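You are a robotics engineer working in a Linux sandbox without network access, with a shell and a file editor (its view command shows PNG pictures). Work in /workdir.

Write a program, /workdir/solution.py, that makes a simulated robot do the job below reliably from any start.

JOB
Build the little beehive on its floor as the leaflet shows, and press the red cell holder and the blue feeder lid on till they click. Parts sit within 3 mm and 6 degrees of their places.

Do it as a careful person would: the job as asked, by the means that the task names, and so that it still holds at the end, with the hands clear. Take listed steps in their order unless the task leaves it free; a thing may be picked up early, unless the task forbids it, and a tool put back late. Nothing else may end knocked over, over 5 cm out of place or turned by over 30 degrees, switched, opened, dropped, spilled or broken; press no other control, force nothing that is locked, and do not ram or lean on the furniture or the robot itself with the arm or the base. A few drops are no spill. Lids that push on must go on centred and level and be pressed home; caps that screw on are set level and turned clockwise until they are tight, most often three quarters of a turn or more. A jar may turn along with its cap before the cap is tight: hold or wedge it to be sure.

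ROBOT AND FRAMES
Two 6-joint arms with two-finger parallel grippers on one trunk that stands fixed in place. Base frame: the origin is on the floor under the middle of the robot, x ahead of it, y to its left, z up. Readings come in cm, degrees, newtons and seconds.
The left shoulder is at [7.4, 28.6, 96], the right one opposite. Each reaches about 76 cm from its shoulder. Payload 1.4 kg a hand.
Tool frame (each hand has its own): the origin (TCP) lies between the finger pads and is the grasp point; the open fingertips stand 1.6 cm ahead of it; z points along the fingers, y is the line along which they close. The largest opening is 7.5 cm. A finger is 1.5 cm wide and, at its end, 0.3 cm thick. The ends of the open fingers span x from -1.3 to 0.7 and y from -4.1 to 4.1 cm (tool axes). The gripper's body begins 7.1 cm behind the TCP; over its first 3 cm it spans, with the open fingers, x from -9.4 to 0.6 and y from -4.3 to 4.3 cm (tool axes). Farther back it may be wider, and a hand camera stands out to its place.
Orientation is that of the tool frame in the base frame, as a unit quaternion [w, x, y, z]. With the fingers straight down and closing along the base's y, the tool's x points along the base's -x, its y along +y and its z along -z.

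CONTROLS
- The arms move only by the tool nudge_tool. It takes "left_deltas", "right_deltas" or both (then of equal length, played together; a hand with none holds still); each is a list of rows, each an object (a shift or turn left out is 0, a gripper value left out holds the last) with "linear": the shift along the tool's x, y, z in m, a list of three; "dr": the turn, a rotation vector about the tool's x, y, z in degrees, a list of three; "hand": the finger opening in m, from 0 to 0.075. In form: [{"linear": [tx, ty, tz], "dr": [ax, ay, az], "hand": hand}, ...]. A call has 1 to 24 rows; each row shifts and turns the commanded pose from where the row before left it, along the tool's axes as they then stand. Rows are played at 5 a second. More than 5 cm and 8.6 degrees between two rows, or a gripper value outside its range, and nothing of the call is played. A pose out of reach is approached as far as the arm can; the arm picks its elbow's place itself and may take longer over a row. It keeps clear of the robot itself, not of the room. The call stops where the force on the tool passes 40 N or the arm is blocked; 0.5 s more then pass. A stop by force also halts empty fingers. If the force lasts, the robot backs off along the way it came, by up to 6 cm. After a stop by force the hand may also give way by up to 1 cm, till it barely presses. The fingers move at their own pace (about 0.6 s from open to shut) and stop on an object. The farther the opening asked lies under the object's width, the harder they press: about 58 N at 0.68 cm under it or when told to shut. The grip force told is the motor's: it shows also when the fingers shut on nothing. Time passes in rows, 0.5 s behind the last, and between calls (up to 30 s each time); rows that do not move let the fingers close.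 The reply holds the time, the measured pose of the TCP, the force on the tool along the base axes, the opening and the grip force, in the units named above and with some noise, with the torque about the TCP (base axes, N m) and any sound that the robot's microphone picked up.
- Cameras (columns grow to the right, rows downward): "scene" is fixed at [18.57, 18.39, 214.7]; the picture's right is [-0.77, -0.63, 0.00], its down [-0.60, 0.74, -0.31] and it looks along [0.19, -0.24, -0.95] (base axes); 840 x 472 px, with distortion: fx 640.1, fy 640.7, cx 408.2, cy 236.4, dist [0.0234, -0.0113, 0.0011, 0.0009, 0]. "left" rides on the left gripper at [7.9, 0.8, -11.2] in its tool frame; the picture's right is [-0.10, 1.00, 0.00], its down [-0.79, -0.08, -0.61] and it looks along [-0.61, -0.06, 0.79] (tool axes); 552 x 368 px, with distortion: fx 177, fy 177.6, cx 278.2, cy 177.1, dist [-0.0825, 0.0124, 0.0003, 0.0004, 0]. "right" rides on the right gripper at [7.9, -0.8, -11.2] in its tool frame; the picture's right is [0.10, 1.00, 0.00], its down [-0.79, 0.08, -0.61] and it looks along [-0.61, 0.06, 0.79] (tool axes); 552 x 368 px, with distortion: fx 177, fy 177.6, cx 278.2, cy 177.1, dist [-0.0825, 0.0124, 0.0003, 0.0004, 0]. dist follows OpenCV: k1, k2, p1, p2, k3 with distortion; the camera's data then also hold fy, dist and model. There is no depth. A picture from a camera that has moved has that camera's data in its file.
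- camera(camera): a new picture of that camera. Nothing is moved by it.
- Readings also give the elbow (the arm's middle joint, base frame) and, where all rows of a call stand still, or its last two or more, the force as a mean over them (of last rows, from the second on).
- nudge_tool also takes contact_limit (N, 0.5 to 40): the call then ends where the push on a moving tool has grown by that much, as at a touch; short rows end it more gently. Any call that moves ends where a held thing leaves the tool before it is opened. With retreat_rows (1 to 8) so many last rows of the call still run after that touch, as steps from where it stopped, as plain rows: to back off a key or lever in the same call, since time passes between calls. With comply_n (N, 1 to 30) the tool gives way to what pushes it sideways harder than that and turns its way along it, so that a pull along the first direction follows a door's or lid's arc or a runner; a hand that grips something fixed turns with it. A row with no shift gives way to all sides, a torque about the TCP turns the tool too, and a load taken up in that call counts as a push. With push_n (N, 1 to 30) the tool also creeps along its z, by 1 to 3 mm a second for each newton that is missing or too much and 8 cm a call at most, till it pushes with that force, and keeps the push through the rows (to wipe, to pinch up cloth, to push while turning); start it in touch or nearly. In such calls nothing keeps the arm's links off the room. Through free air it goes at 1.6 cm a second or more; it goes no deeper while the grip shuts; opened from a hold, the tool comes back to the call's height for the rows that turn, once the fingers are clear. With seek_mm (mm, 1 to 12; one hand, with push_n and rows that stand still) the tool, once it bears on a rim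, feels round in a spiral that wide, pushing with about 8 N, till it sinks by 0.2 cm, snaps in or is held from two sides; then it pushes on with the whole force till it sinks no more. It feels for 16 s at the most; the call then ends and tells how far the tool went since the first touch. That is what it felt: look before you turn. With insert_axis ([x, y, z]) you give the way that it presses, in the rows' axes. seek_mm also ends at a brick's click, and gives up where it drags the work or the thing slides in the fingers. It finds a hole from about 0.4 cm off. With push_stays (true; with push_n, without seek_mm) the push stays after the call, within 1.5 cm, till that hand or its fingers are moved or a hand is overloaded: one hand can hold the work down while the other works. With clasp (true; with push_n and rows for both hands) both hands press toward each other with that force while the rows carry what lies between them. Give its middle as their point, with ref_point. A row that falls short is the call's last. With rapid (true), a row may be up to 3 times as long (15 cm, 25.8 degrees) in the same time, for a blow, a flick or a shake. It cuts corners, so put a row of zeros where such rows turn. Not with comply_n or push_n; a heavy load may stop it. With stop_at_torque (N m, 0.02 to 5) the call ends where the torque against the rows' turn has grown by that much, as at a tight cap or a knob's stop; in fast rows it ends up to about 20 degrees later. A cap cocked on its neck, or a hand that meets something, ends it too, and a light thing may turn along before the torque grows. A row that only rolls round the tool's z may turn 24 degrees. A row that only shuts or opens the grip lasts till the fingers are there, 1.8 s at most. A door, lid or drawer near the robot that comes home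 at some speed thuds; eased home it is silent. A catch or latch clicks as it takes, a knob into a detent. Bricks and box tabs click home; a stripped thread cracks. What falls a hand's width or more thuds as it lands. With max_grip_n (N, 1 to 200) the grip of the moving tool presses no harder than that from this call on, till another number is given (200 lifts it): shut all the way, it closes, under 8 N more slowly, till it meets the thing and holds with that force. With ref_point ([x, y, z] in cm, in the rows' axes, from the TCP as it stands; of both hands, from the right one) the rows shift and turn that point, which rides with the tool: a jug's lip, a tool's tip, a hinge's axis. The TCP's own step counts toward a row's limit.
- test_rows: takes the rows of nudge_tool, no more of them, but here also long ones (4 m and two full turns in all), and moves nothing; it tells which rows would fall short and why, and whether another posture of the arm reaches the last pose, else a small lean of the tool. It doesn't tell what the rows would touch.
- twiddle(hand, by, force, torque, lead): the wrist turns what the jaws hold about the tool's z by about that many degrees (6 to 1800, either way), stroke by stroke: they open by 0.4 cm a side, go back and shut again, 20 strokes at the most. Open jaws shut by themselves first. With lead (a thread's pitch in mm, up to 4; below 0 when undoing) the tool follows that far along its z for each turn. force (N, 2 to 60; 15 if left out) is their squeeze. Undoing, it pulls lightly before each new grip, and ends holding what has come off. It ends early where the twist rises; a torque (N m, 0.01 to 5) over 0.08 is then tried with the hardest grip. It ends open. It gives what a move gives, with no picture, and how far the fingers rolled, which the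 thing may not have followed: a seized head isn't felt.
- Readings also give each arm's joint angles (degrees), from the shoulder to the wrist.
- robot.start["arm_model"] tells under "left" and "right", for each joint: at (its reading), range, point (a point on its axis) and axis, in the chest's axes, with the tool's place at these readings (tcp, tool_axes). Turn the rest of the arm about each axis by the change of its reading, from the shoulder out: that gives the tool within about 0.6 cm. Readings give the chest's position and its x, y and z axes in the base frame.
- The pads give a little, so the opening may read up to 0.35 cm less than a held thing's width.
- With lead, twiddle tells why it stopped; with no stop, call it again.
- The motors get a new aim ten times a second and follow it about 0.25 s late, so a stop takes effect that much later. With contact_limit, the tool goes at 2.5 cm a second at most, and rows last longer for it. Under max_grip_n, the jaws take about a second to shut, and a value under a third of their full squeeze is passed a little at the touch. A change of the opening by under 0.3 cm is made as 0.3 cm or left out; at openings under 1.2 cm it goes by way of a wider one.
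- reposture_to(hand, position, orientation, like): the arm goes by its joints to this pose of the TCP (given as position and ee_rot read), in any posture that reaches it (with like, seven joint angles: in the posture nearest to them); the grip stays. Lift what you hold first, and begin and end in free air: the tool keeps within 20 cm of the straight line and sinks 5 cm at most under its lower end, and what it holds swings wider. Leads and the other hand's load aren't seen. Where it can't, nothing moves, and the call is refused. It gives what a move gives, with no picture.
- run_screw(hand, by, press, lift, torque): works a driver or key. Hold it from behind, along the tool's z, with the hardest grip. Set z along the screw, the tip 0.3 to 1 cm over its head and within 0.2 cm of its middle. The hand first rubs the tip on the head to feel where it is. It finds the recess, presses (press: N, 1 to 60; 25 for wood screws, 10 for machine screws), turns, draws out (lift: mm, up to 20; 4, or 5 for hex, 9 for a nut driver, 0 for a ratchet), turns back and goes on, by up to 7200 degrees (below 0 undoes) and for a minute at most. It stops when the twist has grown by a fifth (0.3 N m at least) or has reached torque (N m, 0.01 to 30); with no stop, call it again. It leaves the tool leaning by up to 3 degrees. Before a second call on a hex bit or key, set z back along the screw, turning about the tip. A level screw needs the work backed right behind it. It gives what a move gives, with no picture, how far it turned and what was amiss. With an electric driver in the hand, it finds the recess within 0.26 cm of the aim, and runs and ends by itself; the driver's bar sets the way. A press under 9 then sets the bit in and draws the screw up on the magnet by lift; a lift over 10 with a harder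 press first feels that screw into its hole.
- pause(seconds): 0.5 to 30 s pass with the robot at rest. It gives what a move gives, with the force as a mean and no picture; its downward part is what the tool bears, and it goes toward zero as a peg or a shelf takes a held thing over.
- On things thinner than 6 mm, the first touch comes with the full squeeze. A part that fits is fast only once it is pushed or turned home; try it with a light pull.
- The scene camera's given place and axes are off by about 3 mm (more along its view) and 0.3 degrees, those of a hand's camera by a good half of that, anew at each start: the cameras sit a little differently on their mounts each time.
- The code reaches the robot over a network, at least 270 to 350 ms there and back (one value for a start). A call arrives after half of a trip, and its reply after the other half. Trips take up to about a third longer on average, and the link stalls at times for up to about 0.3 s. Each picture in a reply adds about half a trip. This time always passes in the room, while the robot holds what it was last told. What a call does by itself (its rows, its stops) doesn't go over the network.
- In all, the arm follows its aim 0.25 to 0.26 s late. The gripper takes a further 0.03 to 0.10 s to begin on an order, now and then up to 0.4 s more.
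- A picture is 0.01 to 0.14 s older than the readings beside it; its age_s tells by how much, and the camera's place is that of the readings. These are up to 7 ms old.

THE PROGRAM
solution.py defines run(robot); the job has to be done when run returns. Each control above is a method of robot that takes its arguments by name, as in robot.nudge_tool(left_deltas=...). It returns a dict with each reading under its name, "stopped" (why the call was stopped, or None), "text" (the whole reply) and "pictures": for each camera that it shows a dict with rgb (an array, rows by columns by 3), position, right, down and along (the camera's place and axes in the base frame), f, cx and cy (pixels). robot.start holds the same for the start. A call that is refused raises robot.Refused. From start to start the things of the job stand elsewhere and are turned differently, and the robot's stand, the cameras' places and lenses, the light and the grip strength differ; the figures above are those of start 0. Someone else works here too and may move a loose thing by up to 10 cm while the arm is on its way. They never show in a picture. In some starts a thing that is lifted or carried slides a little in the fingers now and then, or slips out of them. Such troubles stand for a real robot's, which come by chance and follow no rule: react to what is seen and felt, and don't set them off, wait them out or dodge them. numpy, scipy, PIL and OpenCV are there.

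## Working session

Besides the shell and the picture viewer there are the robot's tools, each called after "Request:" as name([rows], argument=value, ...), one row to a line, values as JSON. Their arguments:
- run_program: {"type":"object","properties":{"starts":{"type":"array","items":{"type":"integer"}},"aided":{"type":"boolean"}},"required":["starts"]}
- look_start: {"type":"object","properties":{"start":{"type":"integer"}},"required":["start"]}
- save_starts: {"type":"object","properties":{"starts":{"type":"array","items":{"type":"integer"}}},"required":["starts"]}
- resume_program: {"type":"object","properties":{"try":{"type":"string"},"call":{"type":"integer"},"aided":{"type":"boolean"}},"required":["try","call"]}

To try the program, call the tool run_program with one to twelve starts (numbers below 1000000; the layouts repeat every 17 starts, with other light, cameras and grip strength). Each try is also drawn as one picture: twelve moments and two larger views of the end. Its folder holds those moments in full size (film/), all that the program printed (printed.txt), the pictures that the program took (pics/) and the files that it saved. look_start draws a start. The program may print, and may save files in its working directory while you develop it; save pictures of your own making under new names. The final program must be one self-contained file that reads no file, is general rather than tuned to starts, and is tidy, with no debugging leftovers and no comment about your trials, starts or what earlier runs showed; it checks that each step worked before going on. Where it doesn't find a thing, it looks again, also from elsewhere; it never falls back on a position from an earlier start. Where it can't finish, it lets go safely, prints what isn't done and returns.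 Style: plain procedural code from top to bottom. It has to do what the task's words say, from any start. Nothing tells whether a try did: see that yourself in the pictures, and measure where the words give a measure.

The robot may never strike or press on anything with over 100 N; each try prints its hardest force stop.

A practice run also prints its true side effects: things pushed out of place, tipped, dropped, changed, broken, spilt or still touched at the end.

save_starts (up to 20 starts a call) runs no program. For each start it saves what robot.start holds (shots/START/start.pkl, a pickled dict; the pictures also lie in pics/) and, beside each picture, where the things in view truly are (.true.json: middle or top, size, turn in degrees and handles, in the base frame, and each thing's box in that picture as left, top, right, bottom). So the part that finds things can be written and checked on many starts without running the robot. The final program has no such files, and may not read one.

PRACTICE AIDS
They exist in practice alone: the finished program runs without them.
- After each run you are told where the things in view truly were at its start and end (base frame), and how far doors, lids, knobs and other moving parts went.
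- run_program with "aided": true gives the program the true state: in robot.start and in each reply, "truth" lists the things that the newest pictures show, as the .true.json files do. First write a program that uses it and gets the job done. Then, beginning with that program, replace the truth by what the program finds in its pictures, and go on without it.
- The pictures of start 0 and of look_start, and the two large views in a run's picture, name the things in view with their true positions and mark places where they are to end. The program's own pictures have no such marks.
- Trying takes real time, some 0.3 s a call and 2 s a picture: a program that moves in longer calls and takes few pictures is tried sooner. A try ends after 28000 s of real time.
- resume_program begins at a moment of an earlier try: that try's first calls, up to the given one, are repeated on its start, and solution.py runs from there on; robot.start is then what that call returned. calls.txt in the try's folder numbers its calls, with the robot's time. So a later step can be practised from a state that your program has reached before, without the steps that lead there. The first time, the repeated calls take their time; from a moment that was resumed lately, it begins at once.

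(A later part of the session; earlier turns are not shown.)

```bash
cd /workdir; cat src/g_find.py
```

```text
# ------------------------------------------------------------------------------------------------------ finding things
# A tint is (log red/green, log blue/green, log brightness), less that of the table. A colour runs from shade to light.

COLOURS = {"table": ((0.0, 0.0, -0.7), (0.0, 0.0, 0.2)), "grey": ((0.14, -0.16, -0.5), (0.11, -0.09, 0.5)),
           "pine": ((0.36, -0.56, 0.1), (0.17, -0.26, 0.38)), "brown": ((0.52, -0.95, -1.2), (0.33, -0.42, -0.1)),
           "dark": ((0.55, -0.6, -1.8), (0.36, -0.25, -0.4)), "yellow": ((0.33, -1.3, -0.8), (0.19, -0.6, 0.25)),
           "sage": ((0.03, -0.43, -1.0), (0.04, -0.3, 0.25)), "green": ((-0.66, -0.7, -1.1), (-0.3, -0.42, 0.0)),
           "red": ((1.05, -0.2, -0.7), (0.55, -0.08, 0.05)), "blue": ((-0.38, 0.26, -0.6), (-0.13, 0.11, 0.15))}
PAINT = {"floor": ["brown"], "grille": ["grey"], "block": ["yellow"], "box": ["sage"], "dummy": ["dark"],
         "crown": ["pine"], "holder": ["red"], "dish": ["grey"], "cup": ["green"], "lid": ["blue"], "roof": ["grey"],
         "leaflet": ["grey"], "sheet": ["grey", "pine"], "stand": ["pine", "brown", "dark", "yellow"], **dict.fromkeys(FRAMES, ["pine"])}
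TABLE_TINT = {}
CELLS = corners(np.arange(10, 100), np.arange(-70, 70), (TABLE,))   # the table's plane, centimetre by centimetre
GROUND = {"bare": np.zeros(len(CELLS), bool), "seen": np.zeros(len(CELLS), bool)}


def tint_of(colours):
    logs = np.log(np.maximum(colours, 0) + 10)
    return np.stack([logs[..., 0] - logs[..., 1], logs[..., 2] - logs[..., 1], logs.mean(axis=-1)], axis=-1)


def values_at(image, pixels):
    rows, columns = image.shape[:2]
    return image[np.clip(np.rint(pixels[..., 1]).astype(int), 0, rows - 1),
                 np.clip(np.rint(pixels[..., 0]).astype(int), 0, columns - 1)]


def learn_table_tint(view):
    """Takes the commonest bluish tint in the middle of the work area as the table's."""
    points = corners(np.arange(35, 70), np.arange(-40, 40), (TABLE,))
    pixels, inside = project(view, points)
    tints = tint_of(values_at(view["soft"], pixels[inside & ~robot_hides(view["camera"], points)]))
    blueness = tints[:, 1] - tints[:, 0]
    tint = np.median(tints[blueness >= np.percentile(blueness, 75)], axis=0)
    TABLE_TINT[view["camera"]] = np.median(tints[np.argsort(length((tints - tint)[:, :2]))[:len(tints) // 3]], axis=0)


def shares_of(view, colours):
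    """For colours in a view: the share of each of COLOURS."""
    tints = (tint_of(colours) - TABLE_TINT[view["camera"]]).astype(np.float32)
    likely = []
    for ends in np.array(list(COLOURS.values()), np.float32):
        width = 0.035 + 0.1 * length(ends.mean(axis=0)[:2])
        scale = np.array([width, width, 0.3], np.float32)
        away, run = (tints - ends[0]) / scale, (ends[1] - ends[0]) / scale
        away -= np.clip(away @ run / (run @ run), 0, 1)[..., None] * run
        likely.append((1 + np.sum(away * away, axis=-1) / 6) ** -4.5 / width ** 1.5)
    return np.stack(likely, axis=-1) / (sum(likely) + 0.15)[..., None]


def colour_shares(view):
    if "shares" not in view:
        view["shares"] = shares_of(view, view["soft"])
    return view["shares"]


def map_ground(view):
    """Notes which cells the view shows, and where it shows the bare table."""
    pixels, inside = project(view, CELLS)
    seen = inside & ~robot_hides(view["camera"], CELLS) & ~things_hide(view["camera"], CELLS, things())
    GROUND["seen"] |= seen
    GROUND["bare"] |= seen & (values_at(colour_shares(view), pixels)[:, 0] > 0.6)
    solid = cv2.morphologyEx(GROUND["bare"].reshape(90, -1).astype(np.uint8), cv2.MORPH_OPEN, np.ones((3, 3)))
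    patches = cv2.connectedComponents(cv2.dilate(solid, np.ones((9, 9))))[1][solid > 0]
    GROUND["outline"] = ConvexHull(CELLS[solid.ravel() > 0][patches == np.bincount(patches).argmax(), :2]).equations


def off_table(points):
    """How far the points lie outside the part of the table that has been seen; below zero inside."""
    return np.max(points[..., :2] @ GROUND["outline"][:, :2].T + GROUND["outline"][:, 2], axis=-1)


def points_inside(shape):
    points = RANDOM.uniform(shape["low"], shape["high"], (3000, 3))
    return points[depth_outside(shape, points) < -0.05][:120]


SOLIDS = {name: points_inside(shape) for name, shape in SHAPES.items()}


def paint_of(name):
    return np.isin(list(COLOURS), PAINT[name]).astype(np.float32)


def family(name):
    return [other for other in things() if name in lineage(other)]


def top_samples(name):
    """Points on top of a thing and of what it carries, with their paints, and pairs of low and high points just beside
    it. They are given in the base's axes, from the point on the table under its origin."""
    members = family(name)
    extent = np.vstack([carried(where(member), SHAPES[member]["points"]) for member in members])[:, :2]
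    across, along = (np.arange(low - 1.5, high + 1.5, 0.25) for low, high in zip(extent.min(axis=0), extent.max(axis=0)))
    grid = corners(across, along, (TABLE,))
    sky = where(name)[:3, 3] + 5000 * UP
    hits = np.array([first_hit(SHAPES[member], into(where(member), sky), into(where(member), grid)) for member in members])
    height = np.maximum((sky[2] - TABLE) * (1 - hits.min(axis=0)), 0).astype(np.float32).reshape(len(across), -1)
    near, far = (cv2.dilate(height, cv2.getStructuringElement(cv2.MORPH_ELLIPSE, (size, size))) for size in (5, 7))
    core = RANDOM.permutation(np.flatnonzero(cv2.erode(height, np.ones((3, 3))) > 0))[:60]
    ring = RANDOM.permutation(np.flatnonzero(~binary_fill_holes(near) & (far > 0)))[:40]
    grid -= (*where(name)[:2, 3], TABLE)
    heights = height.ravel()[core] * (RANDOM.uniform(0.2, 1, len(core)) if name == "box" else 1)
    return (grid[core] + np.outer(heights, UP), np.array([paint_of(members[i]) for i in hits.argmin(axis=0)[core]]),
            np.array([grid[ring], grid[ring] + np.outer(far.ravel()[ring], UP)]))


def open_pixels(view, names):
    """A map of where the picture shows neither the robot nor these things."""
    fx, fy, cx, cy, *distortion = view["lens"]
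    rows, columns = view["image"].shape[:2]
    pixels = corners(np.arange(1.5, rows, 4), np.arange(1.5, columns, 4), (0,))[:, None, 1::-1].copy()
    rays = cv2.undistortPoints(pixels, np.array([[fx, 0, cx], [0, fy, cy], [0, 0, 1]]), np.array(distortion, float))
    eye = where(view["camera"])
    rays = np.c_[rays[:, 0], np.ones(len(rays))] @ eye[:3, :3].T
    points = eye[:3, 3] + rays * np.minimum((eye[2, 3] - TABLE) / np.maximum(-rays[:, 2], 1e-6), 400)[:, None]
    hidden = robot_hides(view["camera"], points) | things_hide(view["camera"], points, names)
    return ~cv2.resize(hidden.reshape(len(np.arange(1.5, rows, 4)), -1).astype(np.uint8), (columns, rows)).astype(bool)


def colour_match(view, shown, samples, places):
    """For each place (x, y, turn): how well the colours on and beside the thing fit, and what share of it shows."""
    core, paints, ring = samples
    points, count = np.vstack([core, *ring]), len(core)
    flat = (points[:, :2] @ (1, 1j)) * np.exp(1j * np.radians(places[:, 2:])) + places[:, :2] @ [[1], [1j]]
    pixels, inside = project(view, np.dstack([flat.real, flat.imag, 0 * flat.real + points[:, 2] + TABLE]))
    seen, shares = inside & values_at(shown, pixels), values_at(colour_shares(view), pixels)
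    on = np.sum(np.sum(shares[:, :count] * paints, axis=-1) * seen[:, :count], axis=1) / (seen[:, :count].sum(axis=1) + 1)
    beside = 0.7 * shares[:, count:] @ paints.mean(axis=0) + 0.3 * (1 - shares[:, count:, 0])
    beside = np.where(seen[:, count:], beside, 0.15).reshape(len(places), 2, -1)
    return on - beside.min(axis=1).mean(axis=1), seen[:, :count].mean(axis=1)


def joint_match(views, shown, samples, places):
    """The colour match over several views; what shows only a little counts for less."""
    match, share = np.transpose([colour_match(*pair, samples, places) for pair in zip(views, shown)], (1, 0, 2))
    return np.sum(match * share, axis=0) / np.maximum(share.sum(axis=0), 0.7)


def candidates(views, shown, name, samples):
    """The places (x, y, turn) on the table that the colours speak for, for a thing that lies as it does now."""
    size = length(SHAPES[name]["high"] - SHAPES[name]["low"])
    spacing = min(0.5 + size / 12, 2.5)
    span = 1 if is_round(name) else 180 if is_upright(name) and name not in ("floor", "crown") else 360
    if name == "leaflet":
        places = corners(np.arange(50, 100, spacing), np.arange(-40, 25, spacing), (-100, -90, -80))
    else:
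        places = corners(np.arange(12, 95, spacing), np.arange(-62, 56, spacing), np.arange(0, span, 22.5))
        places = places[off_table(places) < 3 - size / 5]
    few = samples[0][:16], samples[1][:16], samples[2][:, :6]
    places = places[np.argsort(-joint_match(views, shown, few, places))[:800]]
    for noise in (0.5, 0.4, 0.3, 0.2, 0.1):
        places = places[np.argsort(-joint_match(views, shown, samples, places))[:100]]
        steps = RANDOM.normal(size=(7, len(places), 3)) * (spacing, spacing, 110 * spacing / size) * noise
        places = np.vstack([places, *(places + steps)])
    scores = joint_match(views, shown, samples, places)
    chosen = []
    for place in places[np.argsort(-scores)[:np.sum(scores > max(0.1, 0.6 * scores.max()))]]:
        if len(chosen) < 3 and all(length((place - other)[:2]) > 2 or abs(wrapped(place[2] - other[2], span)) > 12
                                   for other in chosen):
            chosen.append(place)
    return chosen + [place + 180 * UP for place in chosen[:1] if span == 360]


def is_upright(name):
    return tilt_of(where(name)) < 10


def is_round(name):
    return name in PARTS and PARTS[name]["round"] and is_upright(name)


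def table_spread(name, shift, turn):
    """The spread of a thing that rests on the table."""
    if not is_upright(name):
        return np.array([shift] * 3 + [turn / 2] * 3)
    return np.array([shift, shift, 1e-3, 1e-3, 1e-3, 1e-3 if is_round(name) else turn])


def overall(fit, names=None):
    """The share of these bodies' edge points that a fit has matched."""
    counts, shares = np.transpose([fit[name] for name in names or fit])
    return counts @ shares / (counts.sum() + 4)


def search(views, name, rest):
    """Looks all over the table for a thing that lies as in the pose rest. Returns a score and the best pose."""
    rest = shifted(*-rest[:2, 3]) @ rest
    put(name, rest)
    members, samples = family(name), top_samples(name)
    shown = [open_pixels(view, [other for other in things() if other not in members]) for view in views]
    best = 0.0, rest
    for x, y, turn in candidates(views, shown, name, samples):
        put(name, shifted(x, y) @ turned(z=turn) @ rest)
        for share in (1.0, 0.4):
            lock_on(views, members, name, table_spread(name, 0.6 * share, 5 * share))
        fit = refine(views, members, {name: table_spread(name, 0.5, 4)}, {name: where(name)})
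        place = np.array([[*where(name)[:2, 3], yaw_of(where(name) @ inverse(rest))]])
        score = joint_match(views, shown, samples, place)[0] * overall(fit)
        best = max(best, (score, where(name)), key=lambda pair: pair[0])
    return best


def aim_by_colour(view, hand):
    """Turns a hand about its camera till the known things and the bare table show in their colours."""
    loose = [name for name in things() if WORLD[name]["parent"] is None]
    samples = [top_samples(name) for name in loose]
    ground = CELLS[RANDOM.permutation(np.flatnonzero(GROUND["bare"] & (np.abs(CELLS[:, 1]) < 50)))[:400]]
    points = np.vstack([ground] + [core + (*where(name)[:2, 3], TABLE) for name, (core, _, _) in zip(loose, samples)])
    paints = np.vstack([np.tile(np.eye(len(COLOURS))[0], (len(ground), 1))] + [sample[1] for sample in samples])
    keep = ~things_hide(view["camera"], points + 0.1 * UP, things())
    eye, shown = where(view["camera"]), open_pixels(view, [])
    local, paints = into(eye, points[keep]), paints[keep]
    turns = np.zeros((1, 3))
    for noise, count in ((3.5, 1500), (1.0, 30), (0.4, 30)):
        turns = (turns[:, None] + RANDOM.normal(size=(len(turns), count, 3)) * noise).reshape(-1, 3)
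        pixels, inside = project(view, carried(eye, local @ Rotation.from_rotvec(turns, degrees=True).as_matrix()))
        match = np.sum(values_at(colour_shares(view), pixels) * paints, axis=-1)
        scores = np.where(inside & values_at(shown, pixels), match, 0.55).mean(axis=1)
        turns = turns[np.argsort(-scores)[:15]]
    put(hand, eye @ turned(*turns[0]) @ inverse(WORLD[view["camera"]]["pose"]))
```

```bash
cd /workdir; cat src/h_plan.py src/i_move.py
```

```text
# ----------------------------------------------------------------------------------------------------------- planning
# Choices are weighed by costs; BARRED or more means that it can't be done.

BARRED = 100.0
REST = {"left": np.array([15.0, -32, 110, 78, 0, 0]), "right": np.array([-15.0, -32, 110, 78, 0, 0])}
TRUNK = make_shape([(-20, 9, -36, 36, 0, 95), (-20, 12, -14, 14, 95, 160)], spacing=20)


def skin(hulls, spacing):
    """Points all over these convex pieces."""
    points = []
    for face in np.vstack([hull["faces"] for hull in hulls]):
        count = int(np.ceil(length(face - np.roll(face, 1, axis=0)).max() / spacing))
        points += [(i, j, count - i - j) @ face / count for i in range(count + 1) for j in range(count + 1 - i)]
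    points = np.array(points)
    spread = np.unique(np.round(points / spacing), axis=0, return_index=True)[1]
    return np.vstack([points[spread]] + [hull["corners"] for hull in hulls])


FINGER_SKIN = np.vstack([skin(FINGER_HULLS[:1], 0.5), skin(FINGER_HULLS[1:], 1.2)])
PALM_SKIN = skin(PALM_HULLS + CAMERA_HULLS, 2.0)
HAND_SKIN = skin(PALM_HULLS + CAMERA_HULLS, 4.0)
LINK_SKINS = {index: skin([LINK_HULLS[index]], 7.0) for index in (2, 3)}
HAND_MARGINS = np.r_[np.tile(0.07 * (1.6 - FINGER_SKIN[:, 2]), 2), np.full(len(PALM_SKIN), 1.0)]


def hand_points(opening):
    finger = FINGER_SKIN + (0, opening / 2, 0)
    return np.vstack([finger, finger * (1, -1, 1), PALM_SKIN])


def outside_bounds(shape, points):
    return length(np.maximum(np.maximum(shape["low"] - points, points - shape["high"]), 0))


def hand_room(tool, opening, names):
    """The least room, up to 1 cm, that the hand has beyond its margins."""
    points = carried(tool, hand_points(opening))
    room = min(1.0, np.min(points[:, 2] - HAND_MARGINS) - TABLE + 0.1)
    for name in names:
        local = into(where(name), points)
        near = outside_bounds(SHAPES[name], local) < HAND_MARGINS + room
        if near.any():
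            room = min(room, np.min(depth_outside(SHAPES[name], local[near]) - HAND_MARGINS[near]))
    return room


def crowding(tool, opening, names):
    """The cost of a hand's nearness to these things."""
    room = hand_room(tool, opening, names)
    return BARRED if room < -0.15 else 8 * max(0.3 - room, 0)


def strain(hand, tools):
    """The cost of tool poses for the arm's joints."""
    joints = joints_for(hand, tools)
    room = np.minimum(joints - JOINT_LOW, JOINT_HIGH - joints)
    room[..., 2] = np.minimum(joints[..., 2] - JOINT_LOW[2], 3 * (JOINT_HIGH[2] - joints[..., 2]) - 30)
    tight = np.maximum(1 - room / (40, 40, 60, 18, 70, 35), 0)
    return tight ** 2 @ (3, 3, 6, 2, 3, 3) + BARRED * (room < (5, 5, 13, 3, 8, 6)).any(axis=-1)


def grasp_strain(hand, name, frames):
    """The cost of holding a part at these poses and lifting it, for each of its turns and grasps."""
    part = PARTS[name]
    tools = frames[..., None, None, :, :] @ part["turns"][:, None] @ part["grasps"]
    lifted = strain(hand, shifted(z=max(part["lift"], 2.5) + 2) @ tools)
    return strain(hand, tools) + np.where(lifted < BARRED, lifted / 2, lifted) + part["costs"]


def rough_cost(name, starts, goals):
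    """The cost of taking a part from start to goal poses in one grasp, whatever stands in the way."""
    return np.min([(0.6 * grasp_strain(hand, name, starts).min(axis=-2) + grasp_strain(hand, name, goals).min(axis=-2))
                   .min(axis=-1) for hand in HANDS], axis=0)


def others_than(name):
    return [other for other in things() if name not in lineage(other)]


def plan_grasp(name, goal):
    """The best hand, grasp and opening to take a part from where it is to the goal; None if there is none."""
    part, ends = PARTS[name], (where(name), goal)
    costs = np.array([[grasp_strain(hand, name, end) for hand in HANDS] for end in ends])
    openings = {}
    while True:
        totals = 0.6 * costs[0].min(axis=1) + costs[1].min(axis=1)
        side, index = np.unravel_index(totals.argmin(), totals.shape)
        if totals[side, index] >= BARRED / 2:
            return None
        keys = [(end, costs[end, side, :, index].argmin(), index) for end in (0, 1)]
        width = part["widths"][index]
        if all(key in openings for key in keys):
            return {"cost": totals[side, index], "hand": HANDS[side], "opening": openings[keys[0]], "width": width,
                    "grasp": part["turns"][keys[0][1]] @ part["grasps"][index]}
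        end, turn, _ = key = next(key for key in keys if key not in openings)
        tool = ends[end] @ part["turns"][turn] @ part["grasps"][index]
        if end == 0:
            cost, openings[key] = min((crowding(tool, opening, things()) + max(width + 2.4 - opening, 0), opening)
                                      for opening in np.minimum(width + np.array([2.4, 1.6, 1.0]), 7.5))
        else:
            cost, openings[key] = crowding(tool, width + 0.6, others_than(name)), None
        costs[end, :, turn, index] += cost


def footprint(name, margin):
    low, high = SHAPES[name]["low"] - margin, SHAPES[name]["high"] + margin
    return corners(*(np.linspace(low[i], high[i], int((high[i] - low[i]) / 1.5) + 2) for i in (0, 1)), (0.5,))


def table_poses(xs, ys, turns):
    return np.array([shifted(x, y, TABLE) @ turned(z=turn) for x, y, turn in corners(xs, ys, turns)])


def spread_over(frames, points):
    return np.einsum("nij,mj->nmi", frames[:, :3, :3], points) + frames[:, None, :3, 3]


def gaps_to(name, frame, points):
    """How near each set of points comes to a thing at that pose."""
    return outside_bounds(SHAPES[name], into(frame, points)).min(axis=-1)


def on_free_table(points):
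    """Whether each set of points lies on the table, and where nothing unknown stands."""
    known = GROUND["bare"].copy()
    for name in things():
        known |= outside_bounds(SHAPES[name], into(where(name), CELLS)) < 2.5 + SHAPES[name]["high"][2] / 3
    known = cv2.morphologyEx(known.reshape(90, -1).astype(np.uint8), cv2.MORPH_CLOSE, np.ones((2, 2)))
    return (values_at(known, (points[..., :2] - CELLS[0, :2])[..., ::-1]) & (off_table(points) < -0.5)).all(axis=-1)


def site_points(sites):
    """The table that the hive needs at these poses of its floor."""
    return spread_over(sites, np.vstack([footprint("floor", 0.3), footprint("roof", 0.3)]))


def choose_site():
    """Where the hive is best built, and the small parts that lie in the way there."""
    sites = np.vstack([where("floor")[None], table_poses(np.arange(32, 60, 2), np.arange(-18, 15, 2), range(0, 360, 15))])
    points, costs, in_way = site_points(sites), np.r_[0, np.full(len(sites) - 1, 4.0)], {}
    for name in others_than("floor"):
        gaps = gaps_to(name, where(name), points)
        if name in SMALL:
            in_way[name] = gaps < 1.5
            costs += np.where(in_way[name], 2.5, 0.3 * np.maximum(4 - gaps, 0))
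        elif WORLD[name]["parent"] is None:
            costs += np.where(gaps < 1, BARRED, 0.6 * np.maximum(4 - gaps, 0))
    costs[1:] += BARRED * ~on_free_table(points[1:])
    order = np.r_[0, 1 + np.flatnonzero(costs[1:] < BARRED)]
    costs[order[1:]] += rough_cost("floor", sites[0], sites[order[1:]])
    for name in ("grille", "block", "box", FRAMES[0], FRAMES[2], "dummy", "crown", "lid", "roof"):
        seats = sites[order] @ seat_in_hive(name)
        at_seat = np.min([grasp_strain(hand, name, seats).min(axis=(1, 2)) for hand in HANDS], axis=0)
        direct = rough_cost(name, where(name), seats) if name in WORLD else at_seat
        costs[order] += np.minimum(direct, at_seat + 9) * (1.7 if name in IN_STAND else 1)
    best = order[costs[order].argmin()]
    return sites[best], [name for name in in_way if in_way[name][best]]


def choose_spot(name, site):
    """A free pose on the table, off the hive's site, that a part can be put at and taken on from; None for none."""
    spots = table_poses(np.arange(22, 62, 2.5), np.arange(-45, 46, 2.5), [0] if is_round(name) else range(0, 180, 30))
    points = spread_over(spots, footprint(name, 0.3))
    gaps = np.min([gaps_to(other, where(other), points) for other in others_than(name)]
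                  + [gaps_to(other, site, points) - 1 for other in ("floor", "roof")], axis=0)
    free = (gaps > 1.5) & on_free_table(points)
    spots, seat = spots[free], site @ seat_in_hive(name)
    costs = rough_cost(name, where(name), spots) + rough_cost(name, spots, seat) + 0.5 * np.maximum(7 - gaps[free], 0)
    return next((spots[i] for i in np.argsort(costs)[:15] if costs[i] < BARRED / 2 and plan_grasp(name, spots[i])), None)


def other_hand(hand):
    return HANDS[hand == "left"]


def held_by(hand):
    return [name for name in things() if hand in lineage(name)]


def way_cost(hand, postures, other_hulls):
    """For each posture: the cost of coming near to things, the table, the trunk and the other arm."""
    tool = inverse(where(hand))
    load = [carried(tool @ where(name), SHAPES[name]["points"][::1 + len(SHAPES[name]["points"]) // 90])
            for name in held_by(hand)]
    own = np.vstack([HAND_SKIN, corners((-1, 0.7), np.array([-0.5, 0.5]) * ARMS[hand]["opening"], (-3, 1.6))] + load)
    points = spread_over(np.array([true_tool(hand, joints) for joints in postures]), own)
    frames = np.array([joint_frames(hand, joints) for joints in postures])
    whole = np.hstack([points] + [spread_over(frames[:, index], part) for index, part in LINK_SKINS.items()])
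    gaps = [gaps_to(name, where(name), whole) for name in things() if hand not in lineage(name)]
    gaps.append(depth_outside(TRUNK, points.reshape(-1, 3)).reshape(len(postures), -1).min(axis=1))
    for hull, frame in other_hulls:
        gaps.append((into(frame, whole) @ hull["planes"][:, :3].T + hull["planes"][:, 3]).max(axis=2).min(axis=1) - 1.5)
    gaps, height = np.min(gaps, axis=0), points[..., 2].min(axis=1) - TABLE
    return np.maximum(3.5 - gaps, 0) ** 2 + 20 * (np.minimum(gaps, height) < 0.5) + np.maximum(11 - height, 0) / 5


def postures_along(hand, corners_of_way, shift, turn):
    """Postures along straight joint moves, no more than about a shift and a turn of the tool apart."""
    postures = []
    for first, second in zip(corners_of_way, corners_of_way[1:]):
        tools = [tool_at(hand, joints) for joints in np.linspace(first, second, 7)]
        steps = np.array([step_between(*pair) for pair in zip(tools, tools[1:])])
        count = 6 * max(length(steps[:, :3]).max() / shift, length(steps[:, 3:]).max() / turn)
        postures += list(np.linspace(first, second, int(np.ceil(count)) + 1)[1:])
    return postures


def plan_way(hand, goal):
    """The corners of the clearest way, in joint angles, from the arm's posture to the goal."""
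    start, hulls = ARMS[hand]["joints"], robot_hulls(other_hand(hand))
    best = np.inf, None
    for first, second, drawn_in in sorted(itertools.product((0, 12, 28), (0, 12, 28), (0, 0.45)), key=sum):
        vias = [np.clip(end + rise * np.array([0, -1, 0, 1, 0, 0]), JOINT_LOW + 3, JOINT_HIGH - 3)
                for end, rise in ((start, first), (goal, second))]
        vias[1:1] = [(1 - drawn_in) * (vias[0] + vias[1]) / 2 + drawn_in * REST[hand]] if drawn_in else []
        effort = (first + second + 60 * drawn_in) / 20
        if effort < best[0]:
            way = [start, *vias, goal]
            cost = effort + way_cost(hand, postures_along(hand, way, 3, 12) + [goal], hulls).sum()
            best = min(best, (cost, way), key=lambda pair: pair[0])
    return best[1]


def assume(hand, joints):
    ARMS[hand]["joints"] = joints
    put(hand, true_tool(hand, joints))


def plan_watch(worker, name, drop):
    """The posture from which the other hand's camera best sees a part in the worker's hand come down by drop."""
    hand, now = other_hand(worker), {side: ARMS[side]["joints"] for side in HANDS}
    hulls = robot_hulls(worker)
    assume(worker, joints_to_read(worker, shifted(z=-drop) @ where(worker)))
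    hulls += robot_hulls(worker)
    low, high = SHAPES[name]["low"], SHAPES[name]["high"]
    points = carried(where(name), corners(*np.linspace(low, high, 4).T))
    target, best_range = points.mean(axis=0), 19 + 0.35 * length(high - low)
    options = corners(np.arange(-180, 180, 15), (25, 40, 55, 70), (-80, -40, 0, 40, 80))
    sights = np.array([tool_pose(target, *option) for option in options])
    ranges = np.repeat(best_range + np.array([0, 4, 9, 16]), len(options))
    sights = np.tile(sights, (4, 1, 1))
    tools = sights @ turned(y=6) @ shifted(*-WORLD[hand + " camera"]["pose"][:3, 3])
    tools[:, :3, 3] -= ranges[:, None] * sights[:, :3, 2]
    alike = sights[:, :3, 2] @ unit(target - where(worker + " camera")[:3, 3])
    costs = strain(hand, tools) / 2 + (ranges - best_range) / 4 + 4 * alike ** 2 + 6 * (sights[:, 2, 2] + 0.65) ** 2
    best = np.inf, REST[hand]
    for index in np.argsort(costs)[:150]:
        if costs[index] < min(best[0], BARRED / 2):
            joints = joints_to_read(hand, tools[index])
            assume(hand, joints)
            hidden = robot_hides(hand + " camera", points) | things_hide(hand + " camera", points, loose_things())
            cost = costs[index] + 8 * hidden.mean() + 3 * way_cost(hand, [joints], hulls)[0]
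            best = min(best, (cost, joints), key=lambda pair: pair[0])
    for side in HANDS:
        assume(side, now[side])
    return best[1]


# ------------------------------------------------------------------------------------------------------------- moving
# A joint's command leads its reading by a steady sag, and by the slack of friction in the way that it last moved.

SAG = np.array([0.0, -0.3, 0.2, -0.2, 0.0, 0.0])
SLACK = np.array([0.3, 1.3, 0.9, 0.6, 0.5, 0.65])
STIFFNESS = np.array([80.0, 80.0, 80.0, 40.0, 10.0, 10.0])      # N m per radian
JOINT_SETS = np.array(list(itertools.product((0, 1), repeat=6)))
TCP = np.zeros(3)


def take_readings(reply):
    for hand in HANDS:
        ARMS[hand]["opening"] = reply[hand + "_opening"]
        assume(hand, read_joints(reply, hand))


def play(robot, hand, commands, opening=None, **options):
    """Plays joint commands as rows. After a stop, the arm is told to stay where it has got to."""
    arm = ARMS[hand]
    tools = [tool_at(hand, joints) for joints in [arm["command"], *commands]]
    rows = [row_between(*pair) for pair in zip(tools, tools[1:])]
    if opening is not None:
        rows[0]["hand"] = opening / 100
    for first in range(0, len(rows), 24):
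        reply = robot.nudge_tool(**{hand + "_deltas": rows[first:first + 24]}, **options)
        take_readings(reply)
        if reply["stopped"]:
            arm["command"], arm["way"] = arm["joints"], np.zeros(6)
            take_readings(robot.reposture_to(hand=hand, position=reply[hand + "_position"],
                                             orientation=reply[hand + "_ee_rot"], like=reply[hand + "_joint angles"]))
            return reply
    arm["command"] = commands[-1]
    return reply


def set_grip(robot, hand, opening, force=200):
    play(robot, hand, [ARMS[hand]["command"]] * 3, min(opening, 7.5), max_grip_n=force)


def travel(robot, hand, goal, opening=None):
    """Takes the arm briskly to a posture, clear of everything. Returns whether it got there unhindered."""
    arm, goal = ARMS[hand], np.clip(goal, JOINT_LOW + (2, 2, 10, 2, 2, 2), JOINT_HIGH - 2)
    if np.abs(goal - arm["joints"]).max() < 4 and opening is None:
        return True
    way = plan_way(hand, goal)
    last = next((corner for corner in way[::-1] if np.abs(goal - corner).max() > 1), way[0])
    way = [arm["command"]] + way[1:-1] + [goal + arm["sag"] + arm["slack"] * np.clip((goal - last) / 3, -0.6, 0.6)]
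    fine = postures_along(hand, way, 0.75, 1.45) + [way[-1]]
    steps = sorted({0, 2, *range(6, len(fine), 5), *(len(fine) - back for back in (1, 2, 3, 5))} & set(range(len(fine))))
    arm["way"] = np.zeros(6)
    return not play(robot, hand, [fine[step] for step in steps] + [way[-1]], opening)["stopped"]


def creep(robot, hand, change, free=True):
    """Moves the joints slowly by change, taking up their slack first. In free air it learns the sag and the slack."""
    arm = ARMS[hand]
    before, way = arm["joints"], np.sign(change)
    turning = (way != 0) & (way != arm["way"])
    taut = np.where(turning, before + arm["sag"] + 0.92 * way * arm["slack"], arm["command"])
    arm["crossing"] = np.where(turning, arm["way"] != 0, arm["crossing"])
    arm["way"] = np.where(turning, way, arm["way"])
    end = np.clip(taut + change, JOINT_LOW + (0, 0, 6, 0, 0, 0), JOINT_HIGH)
    reply = play(robot, hand, postures_along(hand, [arm["command"], taut], 2.5, 5)
                 + postures_along(hand, [taut, end], 0.45, 1.5) + [end])
    if free and not reply["stopped"]:
        surprise = (end - arm["joints"] - arm["sag"] - way * arm["slack"]) * np.abs(way)
        arm["slack"] = np.clip(arm["slack"] + way * surprise * arm["crossing"] / 2, SLACK / 4, SLACK * 3)
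        arm["sag"] = np.clip(arm["sag"] + surprise * (1 - arm["crossing"] / 2), -4, 4)
    arm["crossing"] &= (arm["joints"] - before) * arm["way"] < 0.1


def steer(robot, hand, goal, point=TCP, free=True, twist=0.25):
    """One slow step toward a tool pose, judged at a point in the tool's axes. A joint that would have to turn back for
    a small gain is left alone."""
    arm, tool = ARMS[hand], where(hand)
    rates = jacobian(hand, arm["joints"])
    rates[:3] += np.cross(np.radians(rates[3:].T), tool[:3, :3] @ point).T
    rates /= np.array([0.03, 0.03, 0.12, 0.6, 0.6, twist])[:, None]
    miss = rates @ (joints_to_read(hand, goal) - arm["joints"])
    used = rates.T * JOINT_SETS[:, :, None]
    changes = np.linalg.solve(used @ used.transpose(0, 2, 1) + 0.01 * np.eye(6), (used @ miss)[..., None])[..., 0]
    doubts = np.where(np.sign(changes) == arm["way"], 0.03, 0.15) * JOINT_SETS * length(rates.T)
    best = np.argmin(length(np.hstack([changes @ rates.T - miss, doubts])))
    creep(robot, hand, changes[best] * JOINT_SETS[best], free)


def glide(robot, hand, goal, point=TCP, within=0.15, twist=0.25):
    """Moves the hand slowly, and straight up or down, to a tool pose."""
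    rise = goal[2, 3] - where(hand)[2, 3]
    for _ in range(int(abs(rise) / 2.5) + 3):
        rise = goal[2, 3] - where(hand)[2, 3]
        steer(robot, hand, shifted(z=np.clip(rise, -2.8, 2.8) - rise) @ goal, point, twist=twist)
        if length((carried(goal, point) - carried(where(hand), point)) * (1, 1, 0.4)) < within:
            return


def lift(robot, hand, height):
    """Raises the hand straight up: gently at first, and only as far as the arm reaches."""
    start = where(hand)
    heights = [rise for rise in np.linspace(0.8, height, int(height / 2.5) + 2)
               if strain(hand, shifted(z=rise) @ start) < BARRED] or [0.8]
    for rise in heights:
        steer(robot, hand, shifted(z=rise) @ start, free=rise > 1)


def bear_down(robot, hand, force):
    """Sets the arm to press straight down with about this force, in newtons, from where it stands."""
    arm = ARMS[hand]
    lead = -np.degrees(np.degrees(jacobian(hand, arm["joints"])[2]) / 100 * force / STIFFNESS)
    end = arm["joints"] + arm["sag"] + lead
    arm["way"] = np.zeros(6)
    return play(robot, hand, postures_along(hand, [arm["command"], end], 0.8, 2) + [end])


def wake_arms(robot):
    """Takes the first readings, and sets the cameras where they are said to be."""
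    pictures = robot.start["pictures"]
    take_readings(robot.start)
    put("scene camera", camera_pose(pictures["scene"]))
    for hand in HANDS:
        joints = ARMS[hand]["joints"]
        ARMS[hand].update(command=joints, sag=SAG, slack=SLACK, way=np.zeros(6), crossing=np.zeros(6, bool), seen_at=None)
        put(hand + " camera", where(hand) @ inverse(read_tool(robot.start, hand)) @ camera_pose(pictures[hand]), hand)


def feel_friction(robot, hand):
    """Rocks the joints a little, to learn their slack."""
    for way in (1, -1, 1):
        creep(robot, hand, way * np.array([2.0, -2.5, 2.5, -2.5, 3.0, 3.0]))
```

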